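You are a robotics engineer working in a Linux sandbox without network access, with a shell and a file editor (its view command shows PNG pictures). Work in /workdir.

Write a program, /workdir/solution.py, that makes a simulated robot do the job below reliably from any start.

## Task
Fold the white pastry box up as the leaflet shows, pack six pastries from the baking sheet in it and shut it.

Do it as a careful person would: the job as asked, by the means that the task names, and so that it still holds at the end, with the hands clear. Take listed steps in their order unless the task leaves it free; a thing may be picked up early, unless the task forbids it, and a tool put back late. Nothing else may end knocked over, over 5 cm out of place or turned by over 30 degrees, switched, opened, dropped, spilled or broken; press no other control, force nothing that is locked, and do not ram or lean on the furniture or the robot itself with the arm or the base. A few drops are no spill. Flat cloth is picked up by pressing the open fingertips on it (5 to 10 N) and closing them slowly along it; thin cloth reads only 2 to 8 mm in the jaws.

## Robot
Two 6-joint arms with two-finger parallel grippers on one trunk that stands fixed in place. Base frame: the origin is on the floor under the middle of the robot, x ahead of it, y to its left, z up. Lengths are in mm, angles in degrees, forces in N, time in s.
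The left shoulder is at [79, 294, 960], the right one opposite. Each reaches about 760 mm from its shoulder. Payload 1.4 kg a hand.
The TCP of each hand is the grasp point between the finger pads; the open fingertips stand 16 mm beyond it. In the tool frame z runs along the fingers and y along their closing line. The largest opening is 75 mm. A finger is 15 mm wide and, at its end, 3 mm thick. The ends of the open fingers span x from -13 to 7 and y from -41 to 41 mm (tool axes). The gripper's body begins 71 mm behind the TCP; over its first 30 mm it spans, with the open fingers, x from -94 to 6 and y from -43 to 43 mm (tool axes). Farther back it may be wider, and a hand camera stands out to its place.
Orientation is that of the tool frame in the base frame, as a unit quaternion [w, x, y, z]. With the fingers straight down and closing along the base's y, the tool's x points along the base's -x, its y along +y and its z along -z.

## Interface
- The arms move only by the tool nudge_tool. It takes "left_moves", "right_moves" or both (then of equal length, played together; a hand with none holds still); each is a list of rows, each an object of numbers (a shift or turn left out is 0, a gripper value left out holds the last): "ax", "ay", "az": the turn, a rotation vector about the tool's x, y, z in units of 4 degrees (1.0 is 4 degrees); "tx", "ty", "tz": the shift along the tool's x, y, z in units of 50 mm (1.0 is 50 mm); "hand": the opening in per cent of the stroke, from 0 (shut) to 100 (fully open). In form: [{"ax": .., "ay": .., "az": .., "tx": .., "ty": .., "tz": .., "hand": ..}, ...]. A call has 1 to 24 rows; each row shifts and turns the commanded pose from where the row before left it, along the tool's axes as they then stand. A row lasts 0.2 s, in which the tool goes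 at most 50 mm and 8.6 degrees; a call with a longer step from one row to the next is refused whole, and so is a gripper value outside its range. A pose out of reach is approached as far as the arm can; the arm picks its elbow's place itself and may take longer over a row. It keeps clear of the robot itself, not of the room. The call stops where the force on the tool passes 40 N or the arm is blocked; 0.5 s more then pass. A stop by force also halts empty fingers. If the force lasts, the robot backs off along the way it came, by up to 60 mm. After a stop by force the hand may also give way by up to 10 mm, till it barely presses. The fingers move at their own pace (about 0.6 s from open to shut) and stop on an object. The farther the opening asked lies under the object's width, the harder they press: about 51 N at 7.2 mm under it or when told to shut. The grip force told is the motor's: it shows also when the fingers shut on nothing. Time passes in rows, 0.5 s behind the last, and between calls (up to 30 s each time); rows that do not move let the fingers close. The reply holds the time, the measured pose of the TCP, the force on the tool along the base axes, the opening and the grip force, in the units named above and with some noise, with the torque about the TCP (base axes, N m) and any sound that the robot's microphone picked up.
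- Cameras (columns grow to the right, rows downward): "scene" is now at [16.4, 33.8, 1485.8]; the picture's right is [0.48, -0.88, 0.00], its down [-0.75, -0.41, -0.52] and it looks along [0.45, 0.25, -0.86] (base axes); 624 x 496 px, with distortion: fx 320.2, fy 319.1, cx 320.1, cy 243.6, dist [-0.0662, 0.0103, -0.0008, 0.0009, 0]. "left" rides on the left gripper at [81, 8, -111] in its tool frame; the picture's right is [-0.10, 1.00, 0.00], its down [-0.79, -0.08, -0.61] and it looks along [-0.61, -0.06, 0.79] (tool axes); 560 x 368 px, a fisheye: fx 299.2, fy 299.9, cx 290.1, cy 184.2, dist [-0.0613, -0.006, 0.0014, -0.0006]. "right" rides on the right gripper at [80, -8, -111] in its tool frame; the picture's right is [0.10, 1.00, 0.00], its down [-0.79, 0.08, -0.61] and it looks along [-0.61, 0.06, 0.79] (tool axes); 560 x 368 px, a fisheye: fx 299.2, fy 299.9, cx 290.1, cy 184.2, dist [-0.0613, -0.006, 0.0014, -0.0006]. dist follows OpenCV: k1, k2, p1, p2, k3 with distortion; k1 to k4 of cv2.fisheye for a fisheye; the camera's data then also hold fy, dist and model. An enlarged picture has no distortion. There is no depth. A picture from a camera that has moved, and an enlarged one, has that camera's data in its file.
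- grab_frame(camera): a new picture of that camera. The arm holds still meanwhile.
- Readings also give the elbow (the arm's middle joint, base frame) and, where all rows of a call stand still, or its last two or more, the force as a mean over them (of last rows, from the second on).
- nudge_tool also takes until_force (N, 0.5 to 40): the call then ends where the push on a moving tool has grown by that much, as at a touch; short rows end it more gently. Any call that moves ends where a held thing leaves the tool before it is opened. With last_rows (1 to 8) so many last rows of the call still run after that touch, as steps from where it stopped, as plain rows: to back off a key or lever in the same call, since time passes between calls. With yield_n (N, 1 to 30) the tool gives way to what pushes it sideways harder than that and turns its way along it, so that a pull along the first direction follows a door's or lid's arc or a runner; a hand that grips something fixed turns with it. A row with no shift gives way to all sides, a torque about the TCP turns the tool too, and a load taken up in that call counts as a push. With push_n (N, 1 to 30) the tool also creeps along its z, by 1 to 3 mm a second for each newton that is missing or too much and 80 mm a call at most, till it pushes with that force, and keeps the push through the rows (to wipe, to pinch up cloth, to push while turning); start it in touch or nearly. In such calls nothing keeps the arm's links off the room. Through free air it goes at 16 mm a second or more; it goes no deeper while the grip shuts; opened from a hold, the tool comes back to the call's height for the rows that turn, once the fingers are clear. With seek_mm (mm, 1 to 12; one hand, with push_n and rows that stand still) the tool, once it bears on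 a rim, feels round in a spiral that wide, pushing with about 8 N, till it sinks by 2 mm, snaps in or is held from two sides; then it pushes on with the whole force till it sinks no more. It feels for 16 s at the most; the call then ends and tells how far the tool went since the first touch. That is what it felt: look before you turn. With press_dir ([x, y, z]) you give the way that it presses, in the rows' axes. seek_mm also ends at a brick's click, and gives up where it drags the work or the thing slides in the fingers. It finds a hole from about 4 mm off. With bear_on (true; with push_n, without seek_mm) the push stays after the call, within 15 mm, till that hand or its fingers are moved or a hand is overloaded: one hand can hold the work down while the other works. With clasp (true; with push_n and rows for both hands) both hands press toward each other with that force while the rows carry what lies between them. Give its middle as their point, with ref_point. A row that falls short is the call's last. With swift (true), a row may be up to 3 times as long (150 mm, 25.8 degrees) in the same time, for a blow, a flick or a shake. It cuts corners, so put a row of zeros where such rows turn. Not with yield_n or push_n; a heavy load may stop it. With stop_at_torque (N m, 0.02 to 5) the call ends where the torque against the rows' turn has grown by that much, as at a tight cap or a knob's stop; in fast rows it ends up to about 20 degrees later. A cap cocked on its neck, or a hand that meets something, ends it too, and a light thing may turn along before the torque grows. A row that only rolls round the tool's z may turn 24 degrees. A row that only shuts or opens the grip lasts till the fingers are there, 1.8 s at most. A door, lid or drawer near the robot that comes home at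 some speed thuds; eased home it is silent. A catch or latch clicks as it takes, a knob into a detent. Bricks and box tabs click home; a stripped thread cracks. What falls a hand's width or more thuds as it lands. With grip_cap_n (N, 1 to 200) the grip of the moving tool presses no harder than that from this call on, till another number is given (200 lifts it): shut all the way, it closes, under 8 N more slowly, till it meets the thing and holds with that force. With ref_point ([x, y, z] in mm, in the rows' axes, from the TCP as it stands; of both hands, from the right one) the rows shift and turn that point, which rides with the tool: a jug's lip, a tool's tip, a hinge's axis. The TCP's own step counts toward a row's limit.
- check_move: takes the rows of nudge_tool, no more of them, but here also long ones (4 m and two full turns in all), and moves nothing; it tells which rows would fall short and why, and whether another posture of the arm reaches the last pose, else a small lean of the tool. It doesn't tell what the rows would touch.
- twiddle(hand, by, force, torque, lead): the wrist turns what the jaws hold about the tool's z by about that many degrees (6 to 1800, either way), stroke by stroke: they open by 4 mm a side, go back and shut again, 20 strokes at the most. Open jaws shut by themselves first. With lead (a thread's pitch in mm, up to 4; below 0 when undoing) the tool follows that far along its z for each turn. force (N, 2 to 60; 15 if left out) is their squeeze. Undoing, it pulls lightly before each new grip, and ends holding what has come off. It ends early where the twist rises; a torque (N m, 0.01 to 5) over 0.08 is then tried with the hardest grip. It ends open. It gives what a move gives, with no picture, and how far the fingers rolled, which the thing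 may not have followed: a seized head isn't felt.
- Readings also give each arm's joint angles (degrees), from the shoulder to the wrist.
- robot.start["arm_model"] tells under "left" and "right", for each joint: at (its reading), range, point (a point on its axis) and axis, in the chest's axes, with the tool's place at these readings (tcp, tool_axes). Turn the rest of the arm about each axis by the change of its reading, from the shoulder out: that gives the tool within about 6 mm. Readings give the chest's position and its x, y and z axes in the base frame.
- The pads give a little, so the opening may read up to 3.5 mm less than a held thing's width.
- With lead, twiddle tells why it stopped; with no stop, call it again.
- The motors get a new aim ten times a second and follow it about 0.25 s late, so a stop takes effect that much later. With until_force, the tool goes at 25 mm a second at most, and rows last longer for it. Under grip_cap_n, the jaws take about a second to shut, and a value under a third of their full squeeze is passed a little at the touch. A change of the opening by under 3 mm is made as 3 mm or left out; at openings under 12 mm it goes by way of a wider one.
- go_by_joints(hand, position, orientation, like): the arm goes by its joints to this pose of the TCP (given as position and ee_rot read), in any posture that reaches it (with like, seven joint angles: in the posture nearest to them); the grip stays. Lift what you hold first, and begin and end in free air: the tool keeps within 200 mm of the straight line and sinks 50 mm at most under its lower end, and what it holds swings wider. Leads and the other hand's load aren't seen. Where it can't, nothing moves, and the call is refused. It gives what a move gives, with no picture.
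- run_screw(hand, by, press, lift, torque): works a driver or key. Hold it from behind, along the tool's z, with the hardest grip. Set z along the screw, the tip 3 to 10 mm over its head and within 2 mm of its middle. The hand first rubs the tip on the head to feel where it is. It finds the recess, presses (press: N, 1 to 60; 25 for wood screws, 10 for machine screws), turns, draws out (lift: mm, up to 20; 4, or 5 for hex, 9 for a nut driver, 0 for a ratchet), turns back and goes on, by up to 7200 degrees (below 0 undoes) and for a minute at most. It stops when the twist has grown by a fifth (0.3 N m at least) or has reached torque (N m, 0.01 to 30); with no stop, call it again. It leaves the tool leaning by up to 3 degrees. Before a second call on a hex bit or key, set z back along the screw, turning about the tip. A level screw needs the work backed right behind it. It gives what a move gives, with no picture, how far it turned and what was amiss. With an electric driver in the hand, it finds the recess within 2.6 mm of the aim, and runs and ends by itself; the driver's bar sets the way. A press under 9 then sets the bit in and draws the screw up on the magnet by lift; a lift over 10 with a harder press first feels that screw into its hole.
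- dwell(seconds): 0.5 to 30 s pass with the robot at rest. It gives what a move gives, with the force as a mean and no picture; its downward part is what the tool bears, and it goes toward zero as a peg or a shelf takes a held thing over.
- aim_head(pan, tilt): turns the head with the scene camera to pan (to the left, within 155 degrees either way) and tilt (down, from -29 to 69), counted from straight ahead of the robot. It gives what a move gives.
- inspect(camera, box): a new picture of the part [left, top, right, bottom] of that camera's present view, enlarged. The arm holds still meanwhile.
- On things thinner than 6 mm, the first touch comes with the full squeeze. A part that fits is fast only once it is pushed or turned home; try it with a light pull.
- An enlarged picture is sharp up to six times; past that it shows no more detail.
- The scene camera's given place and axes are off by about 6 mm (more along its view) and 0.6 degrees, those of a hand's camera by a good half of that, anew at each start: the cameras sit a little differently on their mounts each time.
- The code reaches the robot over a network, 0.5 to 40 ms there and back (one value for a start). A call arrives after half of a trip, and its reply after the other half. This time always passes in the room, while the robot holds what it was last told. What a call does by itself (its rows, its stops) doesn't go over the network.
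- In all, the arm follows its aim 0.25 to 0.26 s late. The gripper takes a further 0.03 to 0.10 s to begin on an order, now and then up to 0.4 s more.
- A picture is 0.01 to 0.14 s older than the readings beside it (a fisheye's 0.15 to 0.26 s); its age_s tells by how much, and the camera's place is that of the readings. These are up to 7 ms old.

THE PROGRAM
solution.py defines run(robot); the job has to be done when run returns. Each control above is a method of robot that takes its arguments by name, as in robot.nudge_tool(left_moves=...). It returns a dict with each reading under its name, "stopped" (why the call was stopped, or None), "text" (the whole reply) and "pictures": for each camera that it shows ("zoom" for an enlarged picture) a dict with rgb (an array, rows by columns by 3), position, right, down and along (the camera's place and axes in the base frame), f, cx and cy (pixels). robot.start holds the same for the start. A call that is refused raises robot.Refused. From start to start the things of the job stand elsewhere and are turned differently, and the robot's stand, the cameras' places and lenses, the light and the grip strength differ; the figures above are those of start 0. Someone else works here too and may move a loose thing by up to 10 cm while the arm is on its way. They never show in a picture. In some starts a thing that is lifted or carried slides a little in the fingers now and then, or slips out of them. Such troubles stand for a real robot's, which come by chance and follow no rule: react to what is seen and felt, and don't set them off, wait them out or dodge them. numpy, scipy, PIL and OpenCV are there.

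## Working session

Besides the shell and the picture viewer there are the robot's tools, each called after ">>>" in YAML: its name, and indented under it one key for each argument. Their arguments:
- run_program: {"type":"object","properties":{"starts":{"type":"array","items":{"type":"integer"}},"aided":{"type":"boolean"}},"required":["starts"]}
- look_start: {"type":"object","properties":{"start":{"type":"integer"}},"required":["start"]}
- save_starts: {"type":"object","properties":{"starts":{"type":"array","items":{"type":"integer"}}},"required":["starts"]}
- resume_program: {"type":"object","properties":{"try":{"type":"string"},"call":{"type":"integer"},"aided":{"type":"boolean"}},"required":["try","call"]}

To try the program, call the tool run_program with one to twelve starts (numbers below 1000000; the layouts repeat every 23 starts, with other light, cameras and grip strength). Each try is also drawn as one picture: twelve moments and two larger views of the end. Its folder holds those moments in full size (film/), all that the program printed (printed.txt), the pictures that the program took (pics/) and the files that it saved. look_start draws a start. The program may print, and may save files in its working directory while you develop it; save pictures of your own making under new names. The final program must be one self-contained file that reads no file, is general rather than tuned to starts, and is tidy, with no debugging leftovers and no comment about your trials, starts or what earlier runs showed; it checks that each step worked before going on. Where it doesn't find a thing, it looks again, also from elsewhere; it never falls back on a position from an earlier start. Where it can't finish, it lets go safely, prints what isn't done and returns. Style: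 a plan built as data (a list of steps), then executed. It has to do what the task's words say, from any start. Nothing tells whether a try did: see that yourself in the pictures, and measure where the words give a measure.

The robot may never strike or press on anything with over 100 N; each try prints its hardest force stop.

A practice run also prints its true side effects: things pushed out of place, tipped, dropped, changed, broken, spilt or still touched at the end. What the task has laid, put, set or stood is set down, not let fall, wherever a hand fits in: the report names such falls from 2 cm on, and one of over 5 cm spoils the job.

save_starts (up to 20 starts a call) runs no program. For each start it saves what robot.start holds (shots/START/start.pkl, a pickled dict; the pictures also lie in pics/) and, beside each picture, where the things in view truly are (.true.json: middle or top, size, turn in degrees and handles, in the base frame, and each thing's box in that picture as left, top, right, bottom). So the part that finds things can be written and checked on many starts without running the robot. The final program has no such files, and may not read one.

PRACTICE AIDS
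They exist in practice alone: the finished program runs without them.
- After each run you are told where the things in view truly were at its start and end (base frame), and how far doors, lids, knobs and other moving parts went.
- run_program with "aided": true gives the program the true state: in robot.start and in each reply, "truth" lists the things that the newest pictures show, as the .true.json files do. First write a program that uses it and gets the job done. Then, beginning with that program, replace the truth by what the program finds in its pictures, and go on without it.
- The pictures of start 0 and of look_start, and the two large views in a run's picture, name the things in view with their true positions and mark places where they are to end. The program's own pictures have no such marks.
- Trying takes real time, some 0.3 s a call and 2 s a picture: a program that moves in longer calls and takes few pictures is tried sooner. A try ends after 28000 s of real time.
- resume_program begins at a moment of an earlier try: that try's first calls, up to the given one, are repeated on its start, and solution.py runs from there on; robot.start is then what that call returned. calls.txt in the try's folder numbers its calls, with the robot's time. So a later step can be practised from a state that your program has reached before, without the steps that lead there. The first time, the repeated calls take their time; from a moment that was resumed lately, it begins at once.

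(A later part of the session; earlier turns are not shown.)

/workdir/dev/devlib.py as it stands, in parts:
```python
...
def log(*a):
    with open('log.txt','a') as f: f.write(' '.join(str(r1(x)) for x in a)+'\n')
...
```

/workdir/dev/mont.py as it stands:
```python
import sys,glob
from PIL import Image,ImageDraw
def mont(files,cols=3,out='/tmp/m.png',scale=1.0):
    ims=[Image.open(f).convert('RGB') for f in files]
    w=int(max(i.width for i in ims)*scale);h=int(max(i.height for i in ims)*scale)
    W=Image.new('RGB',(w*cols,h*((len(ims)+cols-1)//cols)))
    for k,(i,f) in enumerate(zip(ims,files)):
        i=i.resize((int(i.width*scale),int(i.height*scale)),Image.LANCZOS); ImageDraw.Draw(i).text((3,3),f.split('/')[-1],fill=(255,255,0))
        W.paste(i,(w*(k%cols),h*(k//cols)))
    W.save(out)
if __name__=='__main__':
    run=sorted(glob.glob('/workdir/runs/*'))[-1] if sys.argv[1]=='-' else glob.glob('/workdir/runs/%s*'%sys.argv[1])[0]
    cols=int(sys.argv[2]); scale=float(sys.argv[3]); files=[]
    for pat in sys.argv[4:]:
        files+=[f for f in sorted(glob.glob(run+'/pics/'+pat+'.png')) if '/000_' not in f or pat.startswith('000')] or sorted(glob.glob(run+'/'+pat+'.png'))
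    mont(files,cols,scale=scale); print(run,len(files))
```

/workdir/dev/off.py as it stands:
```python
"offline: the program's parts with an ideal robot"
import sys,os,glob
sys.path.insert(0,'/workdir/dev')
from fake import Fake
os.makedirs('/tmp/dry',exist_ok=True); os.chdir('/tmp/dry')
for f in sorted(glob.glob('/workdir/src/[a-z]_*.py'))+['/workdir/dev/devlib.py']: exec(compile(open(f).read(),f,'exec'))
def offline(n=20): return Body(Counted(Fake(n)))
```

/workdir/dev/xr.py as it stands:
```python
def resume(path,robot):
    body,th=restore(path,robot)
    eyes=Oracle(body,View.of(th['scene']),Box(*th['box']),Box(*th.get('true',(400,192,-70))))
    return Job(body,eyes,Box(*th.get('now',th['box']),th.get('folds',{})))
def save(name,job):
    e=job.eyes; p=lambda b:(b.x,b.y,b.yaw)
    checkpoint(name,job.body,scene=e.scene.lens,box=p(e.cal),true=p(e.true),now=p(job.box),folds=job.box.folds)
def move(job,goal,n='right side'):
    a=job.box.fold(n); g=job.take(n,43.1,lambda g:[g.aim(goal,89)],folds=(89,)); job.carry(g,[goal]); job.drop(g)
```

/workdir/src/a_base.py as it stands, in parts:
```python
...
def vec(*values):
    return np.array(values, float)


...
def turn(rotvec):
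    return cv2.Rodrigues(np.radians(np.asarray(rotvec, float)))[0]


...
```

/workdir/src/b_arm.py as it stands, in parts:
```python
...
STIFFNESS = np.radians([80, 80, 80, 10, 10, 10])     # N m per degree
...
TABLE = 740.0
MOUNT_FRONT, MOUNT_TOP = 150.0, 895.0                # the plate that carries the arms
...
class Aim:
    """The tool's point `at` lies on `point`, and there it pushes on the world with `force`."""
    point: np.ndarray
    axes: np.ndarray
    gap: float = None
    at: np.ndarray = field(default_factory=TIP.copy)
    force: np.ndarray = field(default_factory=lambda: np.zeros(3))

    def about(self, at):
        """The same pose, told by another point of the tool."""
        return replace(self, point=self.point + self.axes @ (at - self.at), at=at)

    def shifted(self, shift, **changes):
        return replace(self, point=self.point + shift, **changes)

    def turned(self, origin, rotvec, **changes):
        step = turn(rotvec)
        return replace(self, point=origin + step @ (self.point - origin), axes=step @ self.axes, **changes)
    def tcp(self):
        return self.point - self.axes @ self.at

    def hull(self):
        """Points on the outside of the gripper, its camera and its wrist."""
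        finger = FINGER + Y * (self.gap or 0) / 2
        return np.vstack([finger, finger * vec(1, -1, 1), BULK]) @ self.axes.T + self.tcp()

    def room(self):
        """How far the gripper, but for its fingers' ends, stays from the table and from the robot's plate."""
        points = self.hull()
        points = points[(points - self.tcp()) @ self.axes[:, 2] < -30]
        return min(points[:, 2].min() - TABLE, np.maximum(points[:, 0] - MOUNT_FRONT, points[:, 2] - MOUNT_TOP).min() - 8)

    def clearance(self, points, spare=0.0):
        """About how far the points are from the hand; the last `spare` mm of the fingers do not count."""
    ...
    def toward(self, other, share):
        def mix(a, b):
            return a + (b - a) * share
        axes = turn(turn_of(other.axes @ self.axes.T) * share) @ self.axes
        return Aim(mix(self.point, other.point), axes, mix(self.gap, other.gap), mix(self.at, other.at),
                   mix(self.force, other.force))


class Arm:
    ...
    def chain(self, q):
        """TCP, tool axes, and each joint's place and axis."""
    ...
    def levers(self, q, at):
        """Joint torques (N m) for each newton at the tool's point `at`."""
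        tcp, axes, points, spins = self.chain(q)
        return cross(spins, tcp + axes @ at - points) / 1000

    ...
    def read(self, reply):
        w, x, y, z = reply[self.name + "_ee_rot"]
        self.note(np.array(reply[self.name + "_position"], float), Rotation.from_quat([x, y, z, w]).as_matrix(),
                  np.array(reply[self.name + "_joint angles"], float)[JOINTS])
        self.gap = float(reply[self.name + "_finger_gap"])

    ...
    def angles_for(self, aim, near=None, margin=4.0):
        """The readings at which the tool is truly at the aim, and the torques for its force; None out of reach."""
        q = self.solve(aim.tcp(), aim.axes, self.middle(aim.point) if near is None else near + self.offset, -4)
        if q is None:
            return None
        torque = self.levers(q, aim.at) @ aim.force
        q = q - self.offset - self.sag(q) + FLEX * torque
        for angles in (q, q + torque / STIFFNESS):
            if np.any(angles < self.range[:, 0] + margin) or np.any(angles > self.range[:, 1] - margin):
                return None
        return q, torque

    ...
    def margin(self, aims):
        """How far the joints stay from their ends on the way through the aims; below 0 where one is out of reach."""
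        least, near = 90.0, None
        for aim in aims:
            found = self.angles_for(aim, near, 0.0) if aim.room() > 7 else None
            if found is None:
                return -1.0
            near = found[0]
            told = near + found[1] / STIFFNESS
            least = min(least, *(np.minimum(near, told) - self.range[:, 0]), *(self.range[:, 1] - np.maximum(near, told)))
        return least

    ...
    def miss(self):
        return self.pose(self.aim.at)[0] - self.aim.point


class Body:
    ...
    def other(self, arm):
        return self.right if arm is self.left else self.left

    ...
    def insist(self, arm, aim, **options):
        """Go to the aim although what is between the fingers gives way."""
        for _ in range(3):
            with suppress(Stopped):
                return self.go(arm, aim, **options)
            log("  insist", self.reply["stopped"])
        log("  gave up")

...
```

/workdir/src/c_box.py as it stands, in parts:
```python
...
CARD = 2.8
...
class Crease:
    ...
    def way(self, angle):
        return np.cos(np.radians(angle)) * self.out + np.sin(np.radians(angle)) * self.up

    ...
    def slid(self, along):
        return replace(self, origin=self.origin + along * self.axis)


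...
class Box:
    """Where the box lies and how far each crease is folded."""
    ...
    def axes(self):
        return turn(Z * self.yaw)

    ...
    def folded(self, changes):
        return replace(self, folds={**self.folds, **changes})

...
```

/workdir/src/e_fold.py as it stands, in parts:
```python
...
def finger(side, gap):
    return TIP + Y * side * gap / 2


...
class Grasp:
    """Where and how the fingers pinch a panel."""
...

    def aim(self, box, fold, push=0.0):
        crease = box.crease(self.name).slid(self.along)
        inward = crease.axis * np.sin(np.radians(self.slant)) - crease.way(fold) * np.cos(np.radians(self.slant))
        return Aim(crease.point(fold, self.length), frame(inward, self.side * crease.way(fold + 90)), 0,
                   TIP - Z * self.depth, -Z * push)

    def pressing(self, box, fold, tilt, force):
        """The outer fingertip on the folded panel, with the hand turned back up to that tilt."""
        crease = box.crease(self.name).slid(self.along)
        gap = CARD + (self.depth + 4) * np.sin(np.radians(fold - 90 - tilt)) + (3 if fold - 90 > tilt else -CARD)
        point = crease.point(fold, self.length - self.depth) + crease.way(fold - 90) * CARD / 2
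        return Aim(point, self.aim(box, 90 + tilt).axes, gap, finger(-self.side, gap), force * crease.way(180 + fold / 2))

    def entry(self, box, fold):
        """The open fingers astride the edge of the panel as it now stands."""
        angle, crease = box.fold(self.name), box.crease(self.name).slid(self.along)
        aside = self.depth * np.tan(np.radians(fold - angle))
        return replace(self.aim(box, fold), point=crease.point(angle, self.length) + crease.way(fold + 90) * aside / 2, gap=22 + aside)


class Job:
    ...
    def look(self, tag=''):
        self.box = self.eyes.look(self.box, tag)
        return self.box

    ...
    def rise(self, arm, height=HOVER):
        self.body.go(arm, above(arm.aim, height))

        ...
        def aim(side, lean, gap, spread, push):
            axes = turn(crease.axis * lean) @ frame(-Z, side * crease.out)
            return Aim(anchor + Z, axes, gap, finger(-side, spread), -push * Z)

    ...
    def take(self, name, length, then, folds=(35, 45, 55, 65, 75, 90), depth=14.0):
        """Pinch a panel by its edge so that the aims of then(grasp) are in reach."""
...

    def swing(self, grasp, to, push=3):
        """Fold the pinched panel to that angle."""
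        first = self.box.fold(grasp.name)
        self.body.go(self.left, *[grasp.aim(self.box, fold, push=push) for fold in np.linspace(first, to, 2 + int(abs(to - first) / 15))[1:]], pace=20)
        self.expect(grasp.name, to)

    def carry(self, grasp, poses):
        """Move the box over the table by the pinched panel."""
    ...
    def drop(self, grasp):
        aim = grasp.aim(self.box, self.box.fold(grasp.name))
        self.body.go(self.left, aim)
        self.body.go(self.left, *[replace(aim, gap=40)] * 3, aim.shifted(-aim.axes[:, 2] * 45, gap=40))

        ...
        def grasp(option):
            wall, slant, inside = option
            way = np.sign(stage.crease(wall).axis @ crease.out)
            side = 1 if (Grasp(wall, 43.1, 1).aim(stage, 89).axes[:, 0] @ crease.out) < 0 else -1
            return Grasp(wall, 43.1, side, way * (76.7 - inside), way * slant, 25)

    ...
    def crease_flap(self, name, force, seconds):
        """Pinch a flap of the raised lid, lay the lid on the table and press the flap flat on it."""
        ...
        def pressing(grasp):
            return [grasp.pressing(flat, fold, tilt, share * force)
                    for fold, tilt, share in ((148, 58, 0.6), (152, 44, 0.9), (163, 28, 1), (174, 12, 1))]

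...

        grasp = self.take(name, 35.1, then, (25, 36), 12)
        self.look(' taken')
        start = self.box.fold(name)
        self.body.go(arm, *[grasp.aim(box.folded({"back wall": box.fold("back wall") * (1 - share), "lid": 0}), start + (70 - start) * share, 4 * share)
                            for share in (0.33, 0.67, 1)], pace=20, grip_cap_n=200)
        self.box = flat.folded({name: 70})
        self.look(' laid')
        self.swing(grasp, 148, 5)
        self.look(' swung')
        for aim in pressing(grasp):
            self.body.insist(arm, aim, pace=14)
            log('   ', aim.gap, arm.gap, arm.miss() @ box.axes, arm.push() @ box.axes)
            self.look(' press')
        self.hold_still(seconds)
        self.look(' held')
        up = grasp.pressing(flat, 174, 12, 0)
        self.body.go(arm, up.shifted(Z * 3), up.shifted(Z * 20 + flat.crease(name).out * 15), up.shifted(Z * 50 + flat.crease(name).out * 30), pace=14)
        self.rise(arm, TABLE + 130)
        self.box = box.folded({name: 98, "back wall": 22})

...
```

View /workdir/runs/043_start20/film.png

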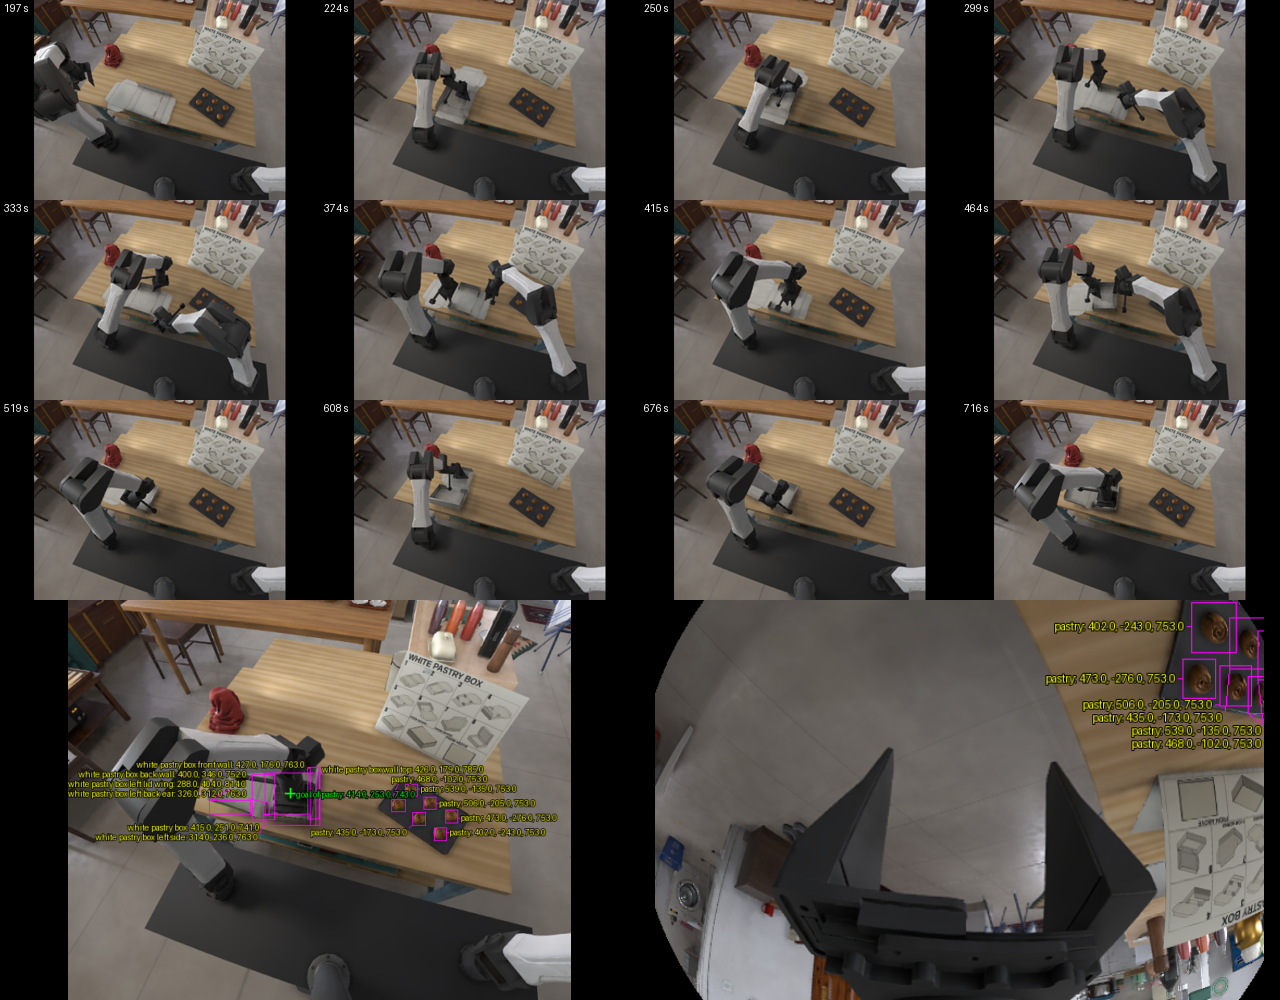

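```bash
cd /workdir/dev; python3 mont.py - 4 0.5 '34[68]_zoom' '35[0246]_zoom' '38[479]_zoom' '39[135]_zoom'; python3 - <<'E'
exec(open('/workdir/dev/off.py').read()); b=offline()
L,R=b.arms
flat=Box(419,244,11.3,{})
for sl in (35,20,0):
  g=Grasp('lid flap',35.1,-1,0,sl,12)
  for fold,tilt in ((148,58),(152,44),(163,28),(174,12)):
    a=g.pressing(flat,fold,tilt,18); r=L.angles_for(a,None,0)
    if r is None: print(sl,tilt,None); continue
    q=r[0]+r[1]/STIFFNESS; t,ax,P,S=L.chain(q); print(sl,tilt,q,'elbow',P[2],'wrist',P[3],P[4],'tcp',t,'cam',t+ax@vec(88,0,-120))
print(L.range, L.points)
E
```

```text
/workdir/runs/043_start20 12
35 58 [ -3.9  48.3 147.6 -49.2 124.6 -32.3] elbow [ 276.6  314.7 1135.8] wrist [267.4 314.1 883.8] [340.9 319.1 843.6] tcp [336.9 432.8 698.3] cam [208.2 394.6 762.4]
35 44 [ -8.7  38.9 149.4 -33.9 112.3 -23.4] elbow [ 243.9  327.9 1165.4] wrist [267.6 331.5 914.4] [334.5 341.8 864.7] tcp [314.4 418.8 697.4] cam [191.2 386.7 774.6]
35 28 [-16.2  31.8 149.6 -20.9  99.6 -18.3] elbow [ 213.   344.3 1184.5] wrist [264.9 359.3 938.2] [324.5 376.7 881.6] tcp [291.4 410.1 702.1] cam [174.3 383.6 790. ]
35 12 [-25.1  28.6 147.2 -11.7  87.9 -16.5] elbow [ 192.6  362.1 1191.9] wrist [263.  395.1 952. ] [315.7 419.9 891.6] tcp [283.2 411.8 709. ] cam [167.8 390.  800.4]
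20 58 [ -3.   45.9 131.4 -15.7 128.3 -13.6] elbow [ 269.5  311.  1143.7] wrist [340.9 314.8 901.9] [401.7 318.1 844.1] tcp [357.1 427.  700.4] cam [245.4 363.  775. ]
20 44 [ -7.4  39.3 132.8  -6.7 115.5 -10.8] elbow [ 245.7  324.1 1164.4] wrist [338.1 336.1 930.1] [394.5 343.5 868.4] tcp [341.7 416.4 705.8] cam [234.6 365.3 795.6]
20 28 [-14.4  34.2 133.    1.6 102.9 -11. ] elbow [ 223.2  341.7 1178.5] wrist [332.4 369.7 953. ] [383.8 382.9 888. ] tcp [324.2 414.3 714.8] cam [222.  377.4 816.5]
20 12 [-22.7  32.3 130.7   8.3  91.6 -13.5] elbow [ 208.8  362.1 1183.2] wrist [327.6 411.8 966.4] [373.9 431.2 899.1] tcp [316.2 423.1 722.7] cam [214.8 399.4 829.1]
0 58 [ -4.7  57.3 100.3  27.5 128.9  14.6] elbow [ 301.4  319.8 1102.8] wrist [449.9 332.  899.3] [482.6 334.7 822. ] tcp [381.3 422.4 693.4] cam [311.3 323.8 780.2]
0 44 [ -8.3  51.2 104.4  25.7 116.8   6.7] elbow [ 283.4  332.5 1125.6] wrist [437.6 355.  927.3] [475.  360.5 852.4] tcp [379.3 417.6 703.5] cam [304.2 342.8 807.9]
0 28 [-14.   46.9 106.   27.3 105.   -1. ] elbow [ 266.6  351.5 1140.5] wrist [426.5 391.4 949.7] [464.5 400.9 875.4] tcp [372.3 423.  715.4] cam [294.6 373.1 832.1]
0 12 [-20.9  45.7 104.4  30.7  94.8  -8.8] elbow [ 255.3  374.4 1144.6] wrist [418.1 436.5 962.3] [454.1 450.4 887.7] tcp [367.4 439.3 723.7] cam [286.3 412.  845.4]
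[[-148.  173.]
 [ -88.  118.]
 [   2.  175.]
 [ -88.   88.]
 [   2.  178.]
 [-118.  118.]] [[  60.1  300.   919.2]
 [  75.2  286.9  960.1]
 [ 114.7  252.5 1218.9]
 [ 302.8   88.9 1256.9]
 [ 332.6   63.1 1182.8]
 [ 302.9   89.1 1147.6]]
```

View /tmp/m.png

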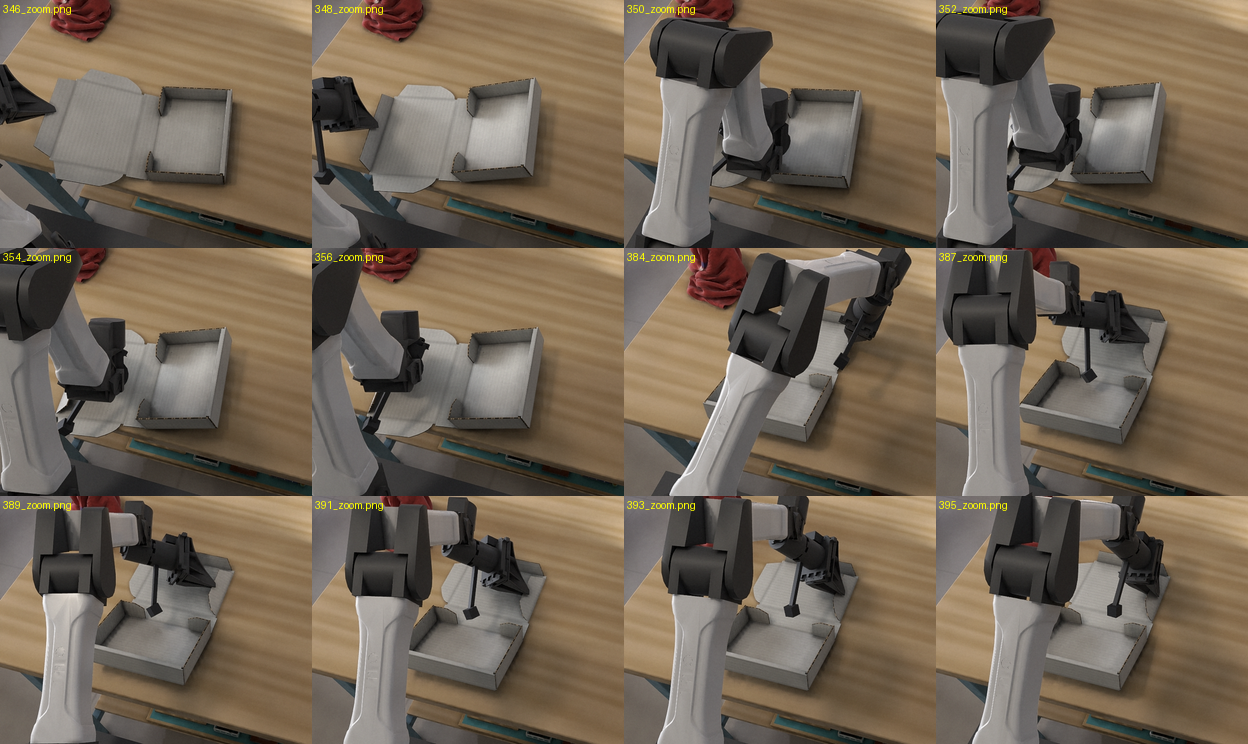

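```bash
cd /workdir; python3 - <<'E'
s=open('src/b_arm.py').read()
s=s.replace('''        """How far the gripper, but for its fingers' ends, stays from the table and from the robot's plate."""
        points = self.hull()
        points = points[(points - self.tcp()) @ self.axes[:, 2] < -30]
        return min(points[:, 2].min() - TABLE, np.maximum(points[:, 0] - MOUNT_FRONT, points[:, 2] - MOUNT_TOP).min() - 8)
''','''        """How far the gripper, but for its fingers' ends, stays from the table and from the robot's plate."""
        points = self.hull()
        points = points[(points - self.tcp()) @ self.axes[:, 2] < -30]
        return points[:, 2].min() - TABLE, np.maximum(points[:, 0] - MOUNT_FRONT, points[:, 2] - MOUNT_TOP).min() - 8
''')
s=s.replace('''            found = self.angles_for(aim, near, 0.0) if aim.room() > 7 else None
            if found is None:
                return -1.0
            near = found[0]
            told = near + found[1] / STIFFNESS
''','''            found = self.angles_for(aim, near, 0.0) if min(aim.room()) > 7 else None
            if found is None:
                return -1.0
            near = found[0]
            told = near + found[1] / STIFFNESS
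            if Aim(*self.chain(told)[:2], aim.gap, np.zeros(3)).room()[1] < 7:
                return -1.0
''')
open('src/b_arm.py','w').write(s)
s=open('src/e_fold.py').read()
a=s.index('    def pressing(self, box, fold, tilt, force):'); b=s.index('    def entry(self, box, fold):')
s=s[:a]+'''    def pressing(self, box, fold, tilt, gap, force):
        """The outer fingertip on the folded panel, with the hand turned back up to that tilt."""
        crease = box.crease(self.name).slid(self.along)
        point = crease.point(fold, self.length - self.depth) + crease.way(fold - 90) * CARD / 2
        return Aim(point, self.aim(box, 90 + tilt).axes, gap, finger(-self.side, gap), force * crease.way(270 - 0.62 * (180 - fold)))

'''+s[b:]
s=s.replace('''            return [grasp.pressing(flat, fold, tilt, share * force)
                    for fold, tilt, share in ((148, 58, 0.6), (152, 44, 0.9), (163, 28, 1), (174, 12, 1))]''',
'''            stages = (148, 58, 0, 0.85), (149, 44, 7, 0.9), (150, 28, 11, 0.9), (151, 12, 16, 0.9), (156, 2, 20, 1), (176, 0, 21, 1.15)
            return [grasp.pressing(flat, fold, tilt, gap, share * force) for fold, tilt, gap, share in stages]''')
s=s.replace("up = grasp.pressing(flat, 174, 12, 0)","up = grasp.pressing(flat, 176, 0, 21, 0)")
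open('src/e_fold.py','w').write(s)
E
cat > dev/x5.py <<'E'
def carry_by(job,name,goal,via=()):
    g=job.take(name,43.1,lambda g:[g.aim(p,89) for p in (*via,goal)],folds=(89,)); job.carry(g,[*via,goal]); job.drop(g); job.rise(job.left)
def run(robot):
    job=resume('/workdir/runs/043_start20/ck_back.pkl',robot); L=job.left; R=job.right
    carry_by(job,'right side',Box(460,245,15)); job.look(' moved')
    job.crease_flap('lid flap',18,4); job.look('flap'); save('flap',job)
    carry_by(job,'right side',Box(380,350,-90),[Box(400,300,-45)]); job.look('moved')
    job.crease_flap('right lid wing',13,2); job.look('wing')
    carry_by(job,'left side',Box(380,250,-90)); job.look('moved')
    job.crease_flap('left lid wing',13,2); job.look('wing'); save('wings',job)
E
dev/mk xr.py x5.py; python3 dev/fake.py 20 2>&1 | tail -4; grep -E '!!|take' /tmp/dry/log.txt
```

```text
built
dry ok 67 calls 321 rows 98 s; cpu 1.5
  take (Grasp(name='right side', length=43.1, side=1, along=0, slant=0, depth=14.0), 90.0)
  take (Grasp(name='lid flap', length=35.1, side=-1, along=0, slant=20, depth=12), 25)
look  taken
  take (Grasp(name='right side', length=43.1, side=1, along=0, slant=0, depth=14.0), 90.0)
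  take (Grasp(name='right lid wing', length=35.1, side=1, along=0, slant=-20, depth=12), 36)
look  taken
  take (Grasp(name='left side', length=43.1, side=-1, along=0, slant=0, depth=14.0), 89.7)
  take (Grasp(name='left lid wing', length=35.1, side=-1, along=0, slant=20, depth=12), 36)
  !! call 55: hands 874 table 7 plate 104
  !! call 56: hands 886 table 7 plate 104
look  taken
```

>>> resume_program:
  try: "043_start20"
  call: 294
  aided: true

```text
start 20: the program ran to its end; ended at 679 s after 116 calls; force stops 1, the hardest at 48 N; side effects: none; picture: runs/044_start20/film.png
truly, at the start (base frame, mm): white pastry box middle [400.0, 192.0, 741.0], turned -70.0 degrees; pastry middle [473.0, -276.0, 753.0], turned -50.0 degrees; white pastry box inside top [402.0, 192.0, 743.0], turned -70.0 degrees; pastry middle [435.0, -173.0, 753.0], turned -81.0 degrees; pastry middle [539.0, -135.0, 753.0], turned -74.0 degrees; pastry middle [468.0, -102.0, 753.0], turned 19.0 degrees; pastry middle [402.0, -243.0, 753.0], turned 92.0 degrees; pastry middle [506.0, -205.0, 753.0], turned 41.0 degrees; white pastry box inner wall middle [261.0, 142.0, 741.0], turned to -0.0 degrees (shut 90.0, open 0.0); white pastry box wall top middle [284.0, 150.0, 741.0], turned to -0.0 degrees (shut 90.0, open 0.0); white pastry box front wall middle [307.0, 159.0, 741.0], turned to -0.0 degrees (shut 90.0, open 0.0); white pastry box right front ear middle [347.0, 42.0, 741.0], turned to 0.0 degrees (shut 90.0, open 0.0); white pastry box right side middle [441.0, 76.0, 741.0], turned to 0.0 degrees (shut 90.0, open 0.0); white pastry box left front ear middle [264.0, 274.0, 741.0], turned to -0.0 degrees (shut 90.0, open 0.0); white pastry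 box left side middle [359.0, 308.0, 741.0], turned to 0.0 degrees (shut 90.0, open 0.0); white pastry box back wall middle [493.0, 225.0, 741.0], turned to -0.0 degrees (shut 90.0, open 0.0)
truly, at the end (base frame, mm): white pastry box middle [376.0, 222.0, 741.0], turned -86.0 degrees; pastry middle [473.0, -276.0, 753.0], turned -50.0 degrees; white pastry box inside top [377.0, 222.0, 743.0], turned -86.0 degrees; pastry middle [435.0, -173.0, 753.0], turned -81.0 degrees; pastry middle [539.0, -135.0, 753.0], turned -74.0 degrees; pastry middle [468.0, -102.0, 753.0], turned 19.0 degrees; pastry middle [402.0, -243.0, 753.0], turned 92.0 degrees; pastry middle [506.0, -205.0, 753.0], turned 41.0 degrees; white pastry box left lid wing middle [555.0, 333.0, 788.0], turned to 82.5 degrees (shut 90.0, open 0.0); white pastry box lid flap middle [630.0, 238.0, 808.0], turned to 77.6 degrees (shut 90.0, open 0.0); white pastry box lid middle [563.0, 234.0, 772.0], turned to -0.5 degrees (shut 90.0, open 0.0); white pastry box left back ear middle [445.0, 304.0, 763.0], turned to 88.2 degrees (shut 90.0, open 0.0); white pastry box back wall middle [473.0, 228.0, 747.0], turned to 15.7 degrees (shut 90.0, open 0.0); white pastry box left side middle [370.0, 324.0, 763.0], turned to 89.7 degrees (shut 90.0, open 0.0); white pastry box right lid wing middle [567.0, 139.0, 788.0], turned to 99.2 degrees (shut 90.0, open 0.0); white pastry box right back ear middle [454.0, 150.0, 763.0], turned to 88.2 degrees (shut 90.0, open 0.0)
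truly, parts that move: white pastry box inner wall turns from 90 (shut) to 0 (open) degrees: -0 at the start, -0 to 98.7 on the way, 98.7 at the end; white pastry box wall top turns from 90 (shut) to 0 (open) degrees: -0 at the start, -0 to 80.2 on the way, 80.2 at the end; white pastry box front wall turns from 90 (shut) to 0 (open) degrees: -0 at the start, -0 to 89.4 on the way, 89.4 at the end; white pastry box right front ear turns from 90 (shut) to 0 (open) degrees: 0 at the start, 0 to 89.6 on the way, 89.6 at the end; white pastry box right side turns from 90 (shut) to 0 (open) degrees: 0 at the start, 0 to 90 on the way, 90 at the end; white pastry box left front ear turns from 90 (shut) to 0 (open) degrees: -0 at the start, -0 to 89.6 on the way, 89.5 at the end; white pastry box left side turns from 90 (shut) to 0 (open) degrees: 0 at the start, 0 to 89.9 on the way, 89.7 at the end; white pastry box back wall turns from 90 (shut) to 0 (open) degrees: -0 at the start, -0.2 to 48.5 on the way, 15.7 at the end
```

```bash
cd /workdir; cat > dev/lg <<'E'
#!/bin/bash
# last log, without the folds named by the first argument
d=$(ls -d /workdir/runs/*|tail -${2:-1}|head -1); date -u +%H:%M; sed -E "s/ (${1:-zz})\??=-?[0-9]+//g; s/Grasp\(name=|length=|, depth//g" $d/log.txt | cut -c1-170
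E
chmod +x dev/lg; dev/lg 'rs|ls|rfe|rbe|lfe|lbe|fw|wt|iw'
```

```text
02:43
  take ('right side', 43.1, side=1, along=0, slant=0=14.0), 90.0)
  pinch 2.5 [-3.4 -2.  -3.5] [-0.4  0.6  1.4]
[303 556s]  moved: [460.3 243.3  14.5] tilt 0 bw=17
  take ('lid flap', 35.1, side=-1, along=0, slant=20=12), 25)
  pinch 2.5 [-1.  -4.7  0.3] [-0.4  0.9 -0.4]
[308 567s]  taken: [460.9 241.5  14.9] tilt 0 bw=17 lf=21
[310 569s]  laid: [459.7 242.8  15.1] tilt 17 bw=17 lf=69
[312 572s]  swung: [455.3 226.4  13.2] tilt 8 bw=16 lf=150
    0 2.1 [ -0.2 -18.1  -0.1] [  2.5   4.2 -18.7]
[314 574s]  press: [448.8 219.   11.5] tilt 16 bw=16 lf=147
    7 7.8 [  0.6 -15.7  -0.6] [  1.2   1.  -19.5]
[316 575s]  press: [449.7 219.5  11.8] tilt 16 bw=16 lf=150
    11 11.4 [  1.2 -10.   -1.3] [ -0.8  -3.  -15.6]
[318 578s]  press: [449.5 219.3  11.5] tilt 16 bw=16 lf=138
    16 15.0 [ 0.4 -4.8 -3. ] [ -1.6  -4.6 -13.3]
[320 579s]  press: [449.6 218.9  11.7] tilt 16 bw=16 lf=126
    20 19.2 [ 0.4 -0.4 -4.7] [ -2.3  -4.7 -13.2]
[322 580s]  press: [449.7 218.5  11.8] tilt 16 bw=16 lf=94
    21 19.4 [-0.4  2.8  1.4] [ -0.9  -0.7 -21.1]
[324 581s]  press: [449.7 218.5  11.8] tilt 16 bw=16 lf=93
[326 585s]  held: [449.7 218.5  11.8] tilt 16 bw=16 lf=93
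[331 589s] flap: [448.7 236.2  11.9] tilt 0 bw=17 lf=78
CHECKPOINT flap call 331
  take ('right side', 43.1, side=1, along=0, slant=0=14.0), 90.0)
  pinch 2.5 [-4.1 -0.9 -6.1] [-0.8  0.3  2.3]
[342 606s] moved: [381.9 348.7 -90.4] tilt 0 bw=17 lf?=78
  take ('right lid wing', 35.1, side=1, along=0, slant=-20=12), 36)
  pinch 3.4 [-2.9  0.7  2.5] [-0.2  0.4 -1.6]
[347 616s]  taken: [378.8 349.2 -89.9] tilt 4 bw=15 lf=78 rlw=19
[349 618s]  laid: [382.4 343.8 -87.8] tilt 13 bw=15 l=-2 lf=78 rlw=65
[351 621s]  swung: [376.5 347.1 -89.5] tilt 15 bw=15 l=5 lf=78 rlw=146
    0 1.9 [-14.8  -1.2   0.8] [  0.1   1.7 -12. ]
[353 622s]  press: [386.8 360.7 -92.9] tilt 15 bw=15 lf=78 rlw=151
    7 7.4 [-13.8  -0.7  -2.9] [ -1.4   0.4 -12.3]
[355 624s]  press: [386.8 360.7 -92.9] tilt 15 bw=15 lf=78 rlw=163
    11 11.6 [-9.1 -0.3 -2.2] [ -3.   -1.  -11.5]
[357 626s]  press: [386.8 360.7 -92.9] tilt 15 bw=15 lf=78 rlw=160
    16 16.7 [-5.9 -0.9 -4.7] [-3.8 -1.4 -9.9]
[359 627s]  press: [386.7 361.4 -92.8] tilt 15 bw=15 lf=78 rlw=164
    20 19.9 [-4.5 -1.  -4.3] [ -3.6  -1.4 -11. ]
[361 628s]  press: [386.7 361.4 -92.8] tilt 15 bw=15 lf=78 rlw=172
    21 19.8 [ 0.8 -0.2  3.6] [ -1.4  -0.8 -15.7]
[363 629s]  press: [386.7 361.4 -92.8] tilt 15 bw=15 lf=78 rlw=172
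[365 632s]  held: [386.7 361.4 -92.8] tilt 15 bw=15 lf=78 rlw=172
[370 635s] wing: [384.6 361.1 -93.7] tilt 0 bw=15 lf=78 rlw=99
  take ('left side', 43.1, side=-1, along=0, slant=0=14.0), 89.7)
  pinch 2.5 [-2.5  0.9 -5.6] [ 0.1 -0.5  2.9]
[381 647s] moved: [376.9 250.  -90.3] tilt 0 bw=16 lf?=78 rlw?=99
  take ('left lid wing', 35.1, side=-1, along=0, slant=20=12), 36)
  pinch 2.5 [-3.8 -3.9  0.8] [-0.2  0.5 -0.9]
[386 656s]  taken: [373.4 249.7 -90.8] tilt 4 bw=14 llw=30 lf=78 rlw=99
[388 659s]  laid: [377.4 251.8 -92.7] tilt 13 bw=14 llw=67 l=-3 lf=78 rlw=99
[390 662s]  swung: [361.8 246.8 -93.5] tilt 15 bw=14 llw=147 l=5 lf=78 rlw=99
    0 2.1 [12.5 -2.  -1.8] [  0.7   0.1 -11. ]
[392 663s]  press: [375.8 231.4 -90.1] tilt 15 bw=14 llw=147 lf=78 rlw=99
    7 7.8 [11.8 -1.8 -1.8] [  1.5  -0.6 -12.1]
[394 665s]  press: [375.8 231.4 -90.1] tilt 15 bw=14 llw=151 lf=78 rlw=99
    11 12.0 [ 7.5 -1.3 -1.6] [  2.6  -0.6 -11.1]
[396 666s]  press: [375.8 231.4 -90.1] tilt 15 bw=14 llw=145 lf=78 rlw=99
  insist stopped in row 3 (left hand): the force on the tool passed its limit at 48 N (the readings are from after the stop); the commanded pose is now the measured one
    16 16.0 [  9.7 -10.3  -5.9] [  1.7   0.5 -10.6]
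[399 670s]  press: [372.  214.  -92.8] tilt 15 bw=15 llw=84 lf=78 rlw=99
    20 19.6 [  5.2 -10.3  -6.4] [  2.3  -0.  -11.8]
[401 672s]  press: [371.9 213.3 -92.9] tilt 15 bw=15 llw=84 lf=78 rlw=99
    21 19.8 [  2.5 -10.4   0.8] [ -0.5   0.3 -16.4]
[403 672s]  press: [371.9 213.3 -92.9] tilt 15 bw=15 llw=84 lf=78 rlw=99
[405 675s]  held: [371.9 213.3 -92.9] tilt 15 bw=15 llw=84 lf=78 rlw=99
[410 678s] wing: [381.1 216.2 -87.6] tilt 0 bw=16 llw=82 lf=78 rlw=99
CHECKPOINT wings call 410
```

```bash
cd /workdir; python3 - <<'E'
s=open('src/b_arm.py').read()
s=s.replace('''    """The tool's point `at` lies on `point`, and there it pushes on the world with `force`."""''','''    """The tool's point `at` lies on `point`; there it pushes on the world with `force` and twists it with `torque`."""''')
s=s.replace('''    force: np.ndarray = field(default_factory=lambda: np.zeros(3))

    def about''','''    force: np.ndarray = field(default_factory=lambda: np.zeros(3))
    torque: np.ndarray = field(default_factory=lambda: np.zeros(3))

    def about''')
s=s.replace("mix(self.force, other.force))","mix(self.force, other.force), mix(self.torque, other.torque))")
s=s.replace("torque = self.levers(q, aim.at) @ aim.force\n","torque = self.levers(q, aim.at) @ aim.force + self.chain(q)[3] @ aim.torque\n")
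open('src/b_arm.py','w').write(s)
s=open('src/e_fold.py').read()
s=s.replace('''    def aim(self, box, fold, push=0.0):''','''    def aim(self, box, fold, push=0.0, moment=0.0):''')
s=s.replace("TIP - Z * self.depth, -Z * push)\n\n    def pressing","TIP - Z * self.depth, -Z * push, crease.axis * moment)\n\n    def pressing")
s=s.replace("def swing(self, grasp, to, push=3):","def swing(self, grasp, to, push=3, moment=0.0):")
s=s.replace("grasp.aim(self.box, fold, push=push) for","grasp.aim(self.box, fold, push, moment) for")
s=s.replace('''            stages = (148, 58, 0, 0.85), (149, 44, 7, 0.9), (150, 28, 11, 0.9), (151, 12, 16, 0.9), (156, 2, 20, 1), (176, 0, 21, 1.15)
''','''            stages = (150, 58, 0, 0.8), (162, 56, 7, 1), (164, 40, 9, 1), (168, 24, 12, 1), (176, 8, 16, 1)
''')
s=s.replace('''        self.swing(grasp, 148, 5)
''','''        self.swing(grasp, 148, 6, force * 0.0135)
''')
s=s.replace('''            self.body.insist(arm, aim, pace=14)
            log('   ', aim.gap''','''            drift = arm.miss() * vec(1, 1, 0) + drift
            self.body.insist(arm, aim.shifted(drift), pace=14)
            log('   ', drift @ box.axes, aim.gap''')
s=s.replace("        for aim in pressing(grasp):\n","        drift = np.zeros(3)\n        for aim in pressing(grasp):\n")
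s=s.replace("up = grasp.pressing(flat, 176, 0, 21, 0)","up = grasp.pressing(flat, 176, 8, 16, 0).shifted(drift)")
open('src/e_fold.py','w').write(s)
s=open('dev/x5.py').read()
s=s.replace("18,4)","25,4)").replace("13,2)","18,2)")
open('dev/x5.py','w').write(s)
E
dev/mk xr.py x5.py; python3 dev/fake.py 20 2>&1 | tail -4; grep -E '!!|take ' /tmp/dry/log.txt
```

```text
built
dry ok 64 calls 320 rows 96 s; cpu 1.5
  take (Grasp(name='right side', length=43.1, side=1, along=0, slant=0, depth=14.0), 90.0)
  take (Grasp(name='lid flap', length=35.1, side=-1, along=0, slant=20, depth=12), 25)
  !! call 17: hands 656 table 7 plate 104
  take (Grasp(name='right side', length=43.1, side=1, along=0, slant=0, depth=14.0), 90.0)
  take (Grasp(name='right lid wing', length=35.1, side=1, along=0, slant=-20, depth=12), 36)
  !! call 38: hands 817 table 3 plate 104
  take (Grasp(name='left side', length=43.1, side=-1, along=0, slant=0, depth=14.0), 89.7)
  take (Grasp(name='left lid wing', length=35.1, side=-1, along=0, slant=20, depth=12), 36)
  !! call 53: hands 874 table 7 plate 104
  !! call 54: hands 886 table 7 plate 104
```

>>> resume_program:
  try: "043_start20"
  call: 294
  aided: true

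```text
start 20: the program crashed; ended at 586 s after 31 calls; force stops 0; side effects: bake box flap is still touched; picture: runs/045_start20/film.png
truly, at the start (base frame, mm): white pastry box middle [400.0, 192.0, 741.0], turned -70.0 degrees; pastry middle [473.0, -276.0, 753.0], turned -50.0 degrees; white pastry box inside top [402.0, 192.0, 743.0], turned -70.0 degrees; pastry middle [435.0, -173.0, 753.0], turned -81.0 degrees; pastry middle [539.0, -135.0, 753.0], turned -74.0 degrees; pastry middle [468.0, -102.0, 753.0], turned 19.0 degrees; pastry middle [402.0, -243.0, 753.0], turned 92.0 degrees; pastry middle [506.0, -205.0, 753.0], turned 41.0 degrees; white pastry box inner wall middle [261.0, 142.0, 741.0], turned to -0.0 degrees (shut 90.0, open 0.0); white pastry box wall top middle [284.0, 150.0, 741.0], turned to -0.0 degrees (shut 90.0, open 0.0); white pastry box front wall middle [307.0, 159.0, 741.0], turned to -0.0 degrees (shut 90.0, open 0.0); white pastry box right front ear middle [347.0, 42.0, 741.0], turned to 0.0 degrees (shut 90.0, open 0.0); white pastry box right side middle [441.0, 76.0, 741.0], turned to 0.0 degrees (shut 90.0, open 0.0); white pastry box left front ear middle [264.0, 274.0, 741.0], turned to -0.0 degrees (shut 90.0, open 0.0); white pastry box left side middle [359.0, 308.0, 741.0], turned to 0.0 degrees (shut 90.0, open 0.0); white pastry box back wall middle [493.0, 225.0, 741.0], turned to -0.0 degrees (shut 90.0, open 0.0)
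truly, at the end (base frame, mm): white pastry box middle [447.0, 224.0, 762.0], turned 14.0 degrees; pastry middle [473.0, -276.0, 753.0], turned -50.0 degrees; white pastry box inside top [447.0, 226.0, 763.0], turned 14.0 degrees; pastry middle [435.0, -173.0, 753.0], turned -81.0 degrees; pastry middle [539.0, -135.0, 753.0], turned -74.0 degrees; pastry middle [468.0, -102.0, 753.0], turned 19.0 degrees; pastry middle [402.0, -243.0, 753.0], turned 92.0 degrees; pastry middle [506.0, -205.0, 753.0], turned 41.0 degrees; white pastry box lid flap middle [383.0, 474.0, 760.0], turned to 95.4 degrees (shut 90.0, open 0.0); white pastry box lid middle [400.0, 407.0, 743.0], turned to -0.4 degrees (shut 90.0, open 0.0); white pastry box right lid wing middle [509.0, 438.0, 743.0], turned to 0.1 degrees (shut 90.0, open 0.0); white pastry box left lid wing middle [290.0, 381.0, 743.0], turned to 0.5 degrees (shut 90.0, open 0.0); white pastry box back wall middle [423.0, 317.0, 742.0], turned to 16.0 degrees (shut 90.0, open 0.0); white pastry box right back ear middle [502.0, 318.0, 763.0], turned to 88.3 degrees (shut 90.0, open 0.0); white pastry box left back ear middle [353.0, 279.0, 763.0], turned to 88.2 degrees (shut 90.0, open 0.0); white pastry box right side middle [544.0, 255.0, 783.0], turned to 90.0 degrees (shut 90.0, open 0.0)
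truly, parts that move: white pastry box inner wall turns from 90 (shut) to 0 (open) degrees: -0 at the start, -0 to 98.7 on the way, 98.7 at the end; white pastry box wall top turns from 90 (shut) to 0 (open) degrees: -0 at the start, -0 to 80.2 on the way, 80.2 at the end; white pastry box front wall turns from 90 (shut) to 0 (open) degrees: -0 at the start, -0 to 89.4 on the way, 89.4 at the end; white pastry box right front ear turns from 90 (shut) to 0 (open) degrees: 0 at the start, 0 to 0 on the way, 0 at the end; white pastry box right side turns from 90 (shut) to 0 (open) degrees: 0 at the start, 0 to 90 on the way, 90 at the end; white pastry box left front ear turns from 90 (shut) to 0 (open) degrees: -0 at the start, -0 to 89.5 on the way, 89.5 at the end; white pastry box left side turns from 90 (shut) to 0 (open) degrees: 0 at the start, 0 to 89.7 on the way, 89.7 at the end; white pastry box back wall turns from 90 (shut) to 0 (open) degrees: -0 at the start, -0 to 17.6 on the way, 16 at the end
Traceback (most recent call last):
  File "solution.py", line 1236, in run
    job.crease_flap('lid flap',25,4); job.look('flap'); save('flap',job)
    ~~~~~~~~~~~~~~~^^^^^^^^^^^^^^^^^
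  File "solution.py", line 1092, in crease_flap
    self.body.go(arm, up.shifted(Z * 3), up.shifted(Z * 20 + flat.crease(name).out * 15), up.shifted(Z * 50 + flat.crease(name).out * 30), pace=14)
    ~~~~~~~~~~~~^^^^^^^^^^^^^^^^^^^^^^^^^^^^^^^^^^^^^^^^^^^^^^^^^^^^^^^^^^^^^^^^^^^^^^^^^^^^^^^^^^^^^^^^^^^^^^^^^^^^^^^^^^^^^^^^^^^^^^^^^^^^^^^^^^^
  File "solution.py", line 393, in go
    self.move({arm: list(aims)}, **options)
    ~~~~~~~~~^^^^^^^^^^^^^^^^^^^^^^^^^^^^^^
  File "solution.py", line 390, in move
    self.play({arm: part + [{"hand": part[-1]["hand"]}] * rest for arm, part in rows.items()}, **options)
    ~~~~~~~~~^^^^^^^^^^^^^^^^^^^^^^^^^^^^^^^^^^^^^^^^^^^^^^^^^^^^^^^^^^^^^^^^^^^^^^^^^^^^^^^^^^^^^^^^^^^^
  File "solution.py", line 370, in play
    raise Stopped(f"a move was {self.reply['stopped']}")
<run_path>.Stopped: a move was stopped in row 7 (left hand): the held thing left the tool; the commanded pose is now the measured one
```

```bash
cd /workdir; dev/lg 'rs|ls|rfe|rbe|lfe|lbe|fw|wt|iw' | grep -v -E 'pinch|take \(.(left|right) side'
```

```text
02:46
[303 556s]  moved: [460.3 244.3  14.5] tilt 0 bw=17
  take ('lid flap', 35.1, side=-1, along=0, slant=20=12), 25)
[308 567s]  taken: [460.4 244.3  14.6] tilt 0 bw=17 lf=21
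[310 569s]  laid: [460.5 244.7  15.2] tilt 17 bw=17 lf=68
[312 572s]  swung: [455.6 231.6  14.2] tilt 7 bw=16 lf=151
    [-4.8 -1.5  0. ] 0 2.3 [  0.6 -16.3   1.3] [  2.2   2.5 -23.4]
[314 574s]  press: [450.5 219.5  13.1] tilt 16 bw=16 lf=148
    [ -4.2 -17.9   0. ] 7 5.7 [ 1.5 -0.4  5.1] [ -0.8  -4.3 -25.2]
[316 576s]  press: [450.5 219.5  13.1] tilt 16 bw=16 lf=157
    [ -2.7 -18.3   0. ] 9 8.2 [-1.6  4.5  5.1] [ -1.7  -4.8 -25.9]
[318 578s]  press: [450.5 219.5  13.1] tilt 16 bw=16 lf=151
    [ -4.3 -13.7   0. ] 12 12.2 [-2.3  4.6  3.8] [ -1.3  -3.4 -26.1]
[320 579s]  press: [450.5 219.5  13.1] tilt 16 bw=16 lf=143
    [-6.6 -9.1  0. ] 16 16.9 [-0.1  6.3  3.9] [ -0.8  -1.2 -26.9]
[322 580s]  press: [450.5 219.5  13.1] tilt 16 bw=16 lf=134
[324 585s]  held: [450.5 219.5  13.1] tilt 16 bw=16 lf=134
```

```bash
cd /workdir; cat > dev/f10.py <<'E'
exec(open('/workdir/dev/off.py').read()); b=offline()
L,R=b.arms
F={'left side':90,'right side':90,'front wall':90,'wall top':80,'inner wall':99,'left back ear':89,'right back ear':89,'left front ear':89,'right front ear':89}
name='lid flap'
for pose in [(460,245,15),(500,245,15),(500,200,20),(480,200,0),(480,200,30),(400,200,0),(420,200,-20),(420,200,-40)]:
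  box=Box(*pose,{**F,'back wall':17}); flat=box.folded({'back wall':0}); c=box.crease('back wall')
  cloud=(box.cloud('lid flap','lid')-c.origin)@turn(-c.axis*17).T+c.origin
  def then(grasp):
    return [grasp.aim(flat, 60, 3), grasp.aim(flat, 105, 4),grasp.aim(flat,148,6,.33),grasp.pressing(flat,162,56,7,25)]
  out=[]
  for side in (1,-1):
   for slant in (0,20,35,-20,-35):
    for along in (0,42,-42):
      for fold in (25,36):
        g=Grasp(name,35.1,side,along,slant,12); e=g.entry(box,fold); A=[e.shifted(-e.axes[:,2]*30),e,g.aim(box,fold)]
        m=L.margin(A+then(g))
        if m>3: out.append((side,fold,slant,along,round(m),round(min(a.clearance(cloud) for a in then(g)[2:])))); break
  print(pose,out)
E
python3 dev/f10.py; cd dev; python3 mont.py - 3 0.66 '*_zoom'
```

```text
(460, 245, 15) [(-1, 36, 0, -42, 6, 15), (-1, 25, 20, 0, 19, 13), (-1, 25, 20, 42, 16, 12), (-1, 36, 20, -42, 29, 12)]
(500, 245, 15) [(-1, 25, 20, 0, 19, 13), (-1, 25, 20, 42, 13, 12), (-1, 25, 20, -42, 22, 12)]
(500, 200, 20) [(-1, 25, 0, 0, 4, 11), (-1, 25, 0, -42, 11, 15), (-1, 25, 20, 0, 28, 13), (-1, 25, 20, 42, 28, 12), (-1, 25, 20, -42, 28, 12)]
(480, 200, 0) [(-1, 36, 20, 0, 13, 13), (-1, 36, 20, -42, 19, 12)]
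(480, 200, 30) [(-1, 25, 0, 0, 11, 11), (-1, 25, 0, 42, 4, 10), (-1, 25, 20, 42, 29, 12)]
(400, 200, 0) [(-1, 25, 20, 0, 5, 13), (-1, 36, 20, 42, 19, 12), (-1, 25, 20, -42, 7, 12)]
(420, 200, -20) []
(420, 200, -40) []
/workdir/runs/045_start20 11
```

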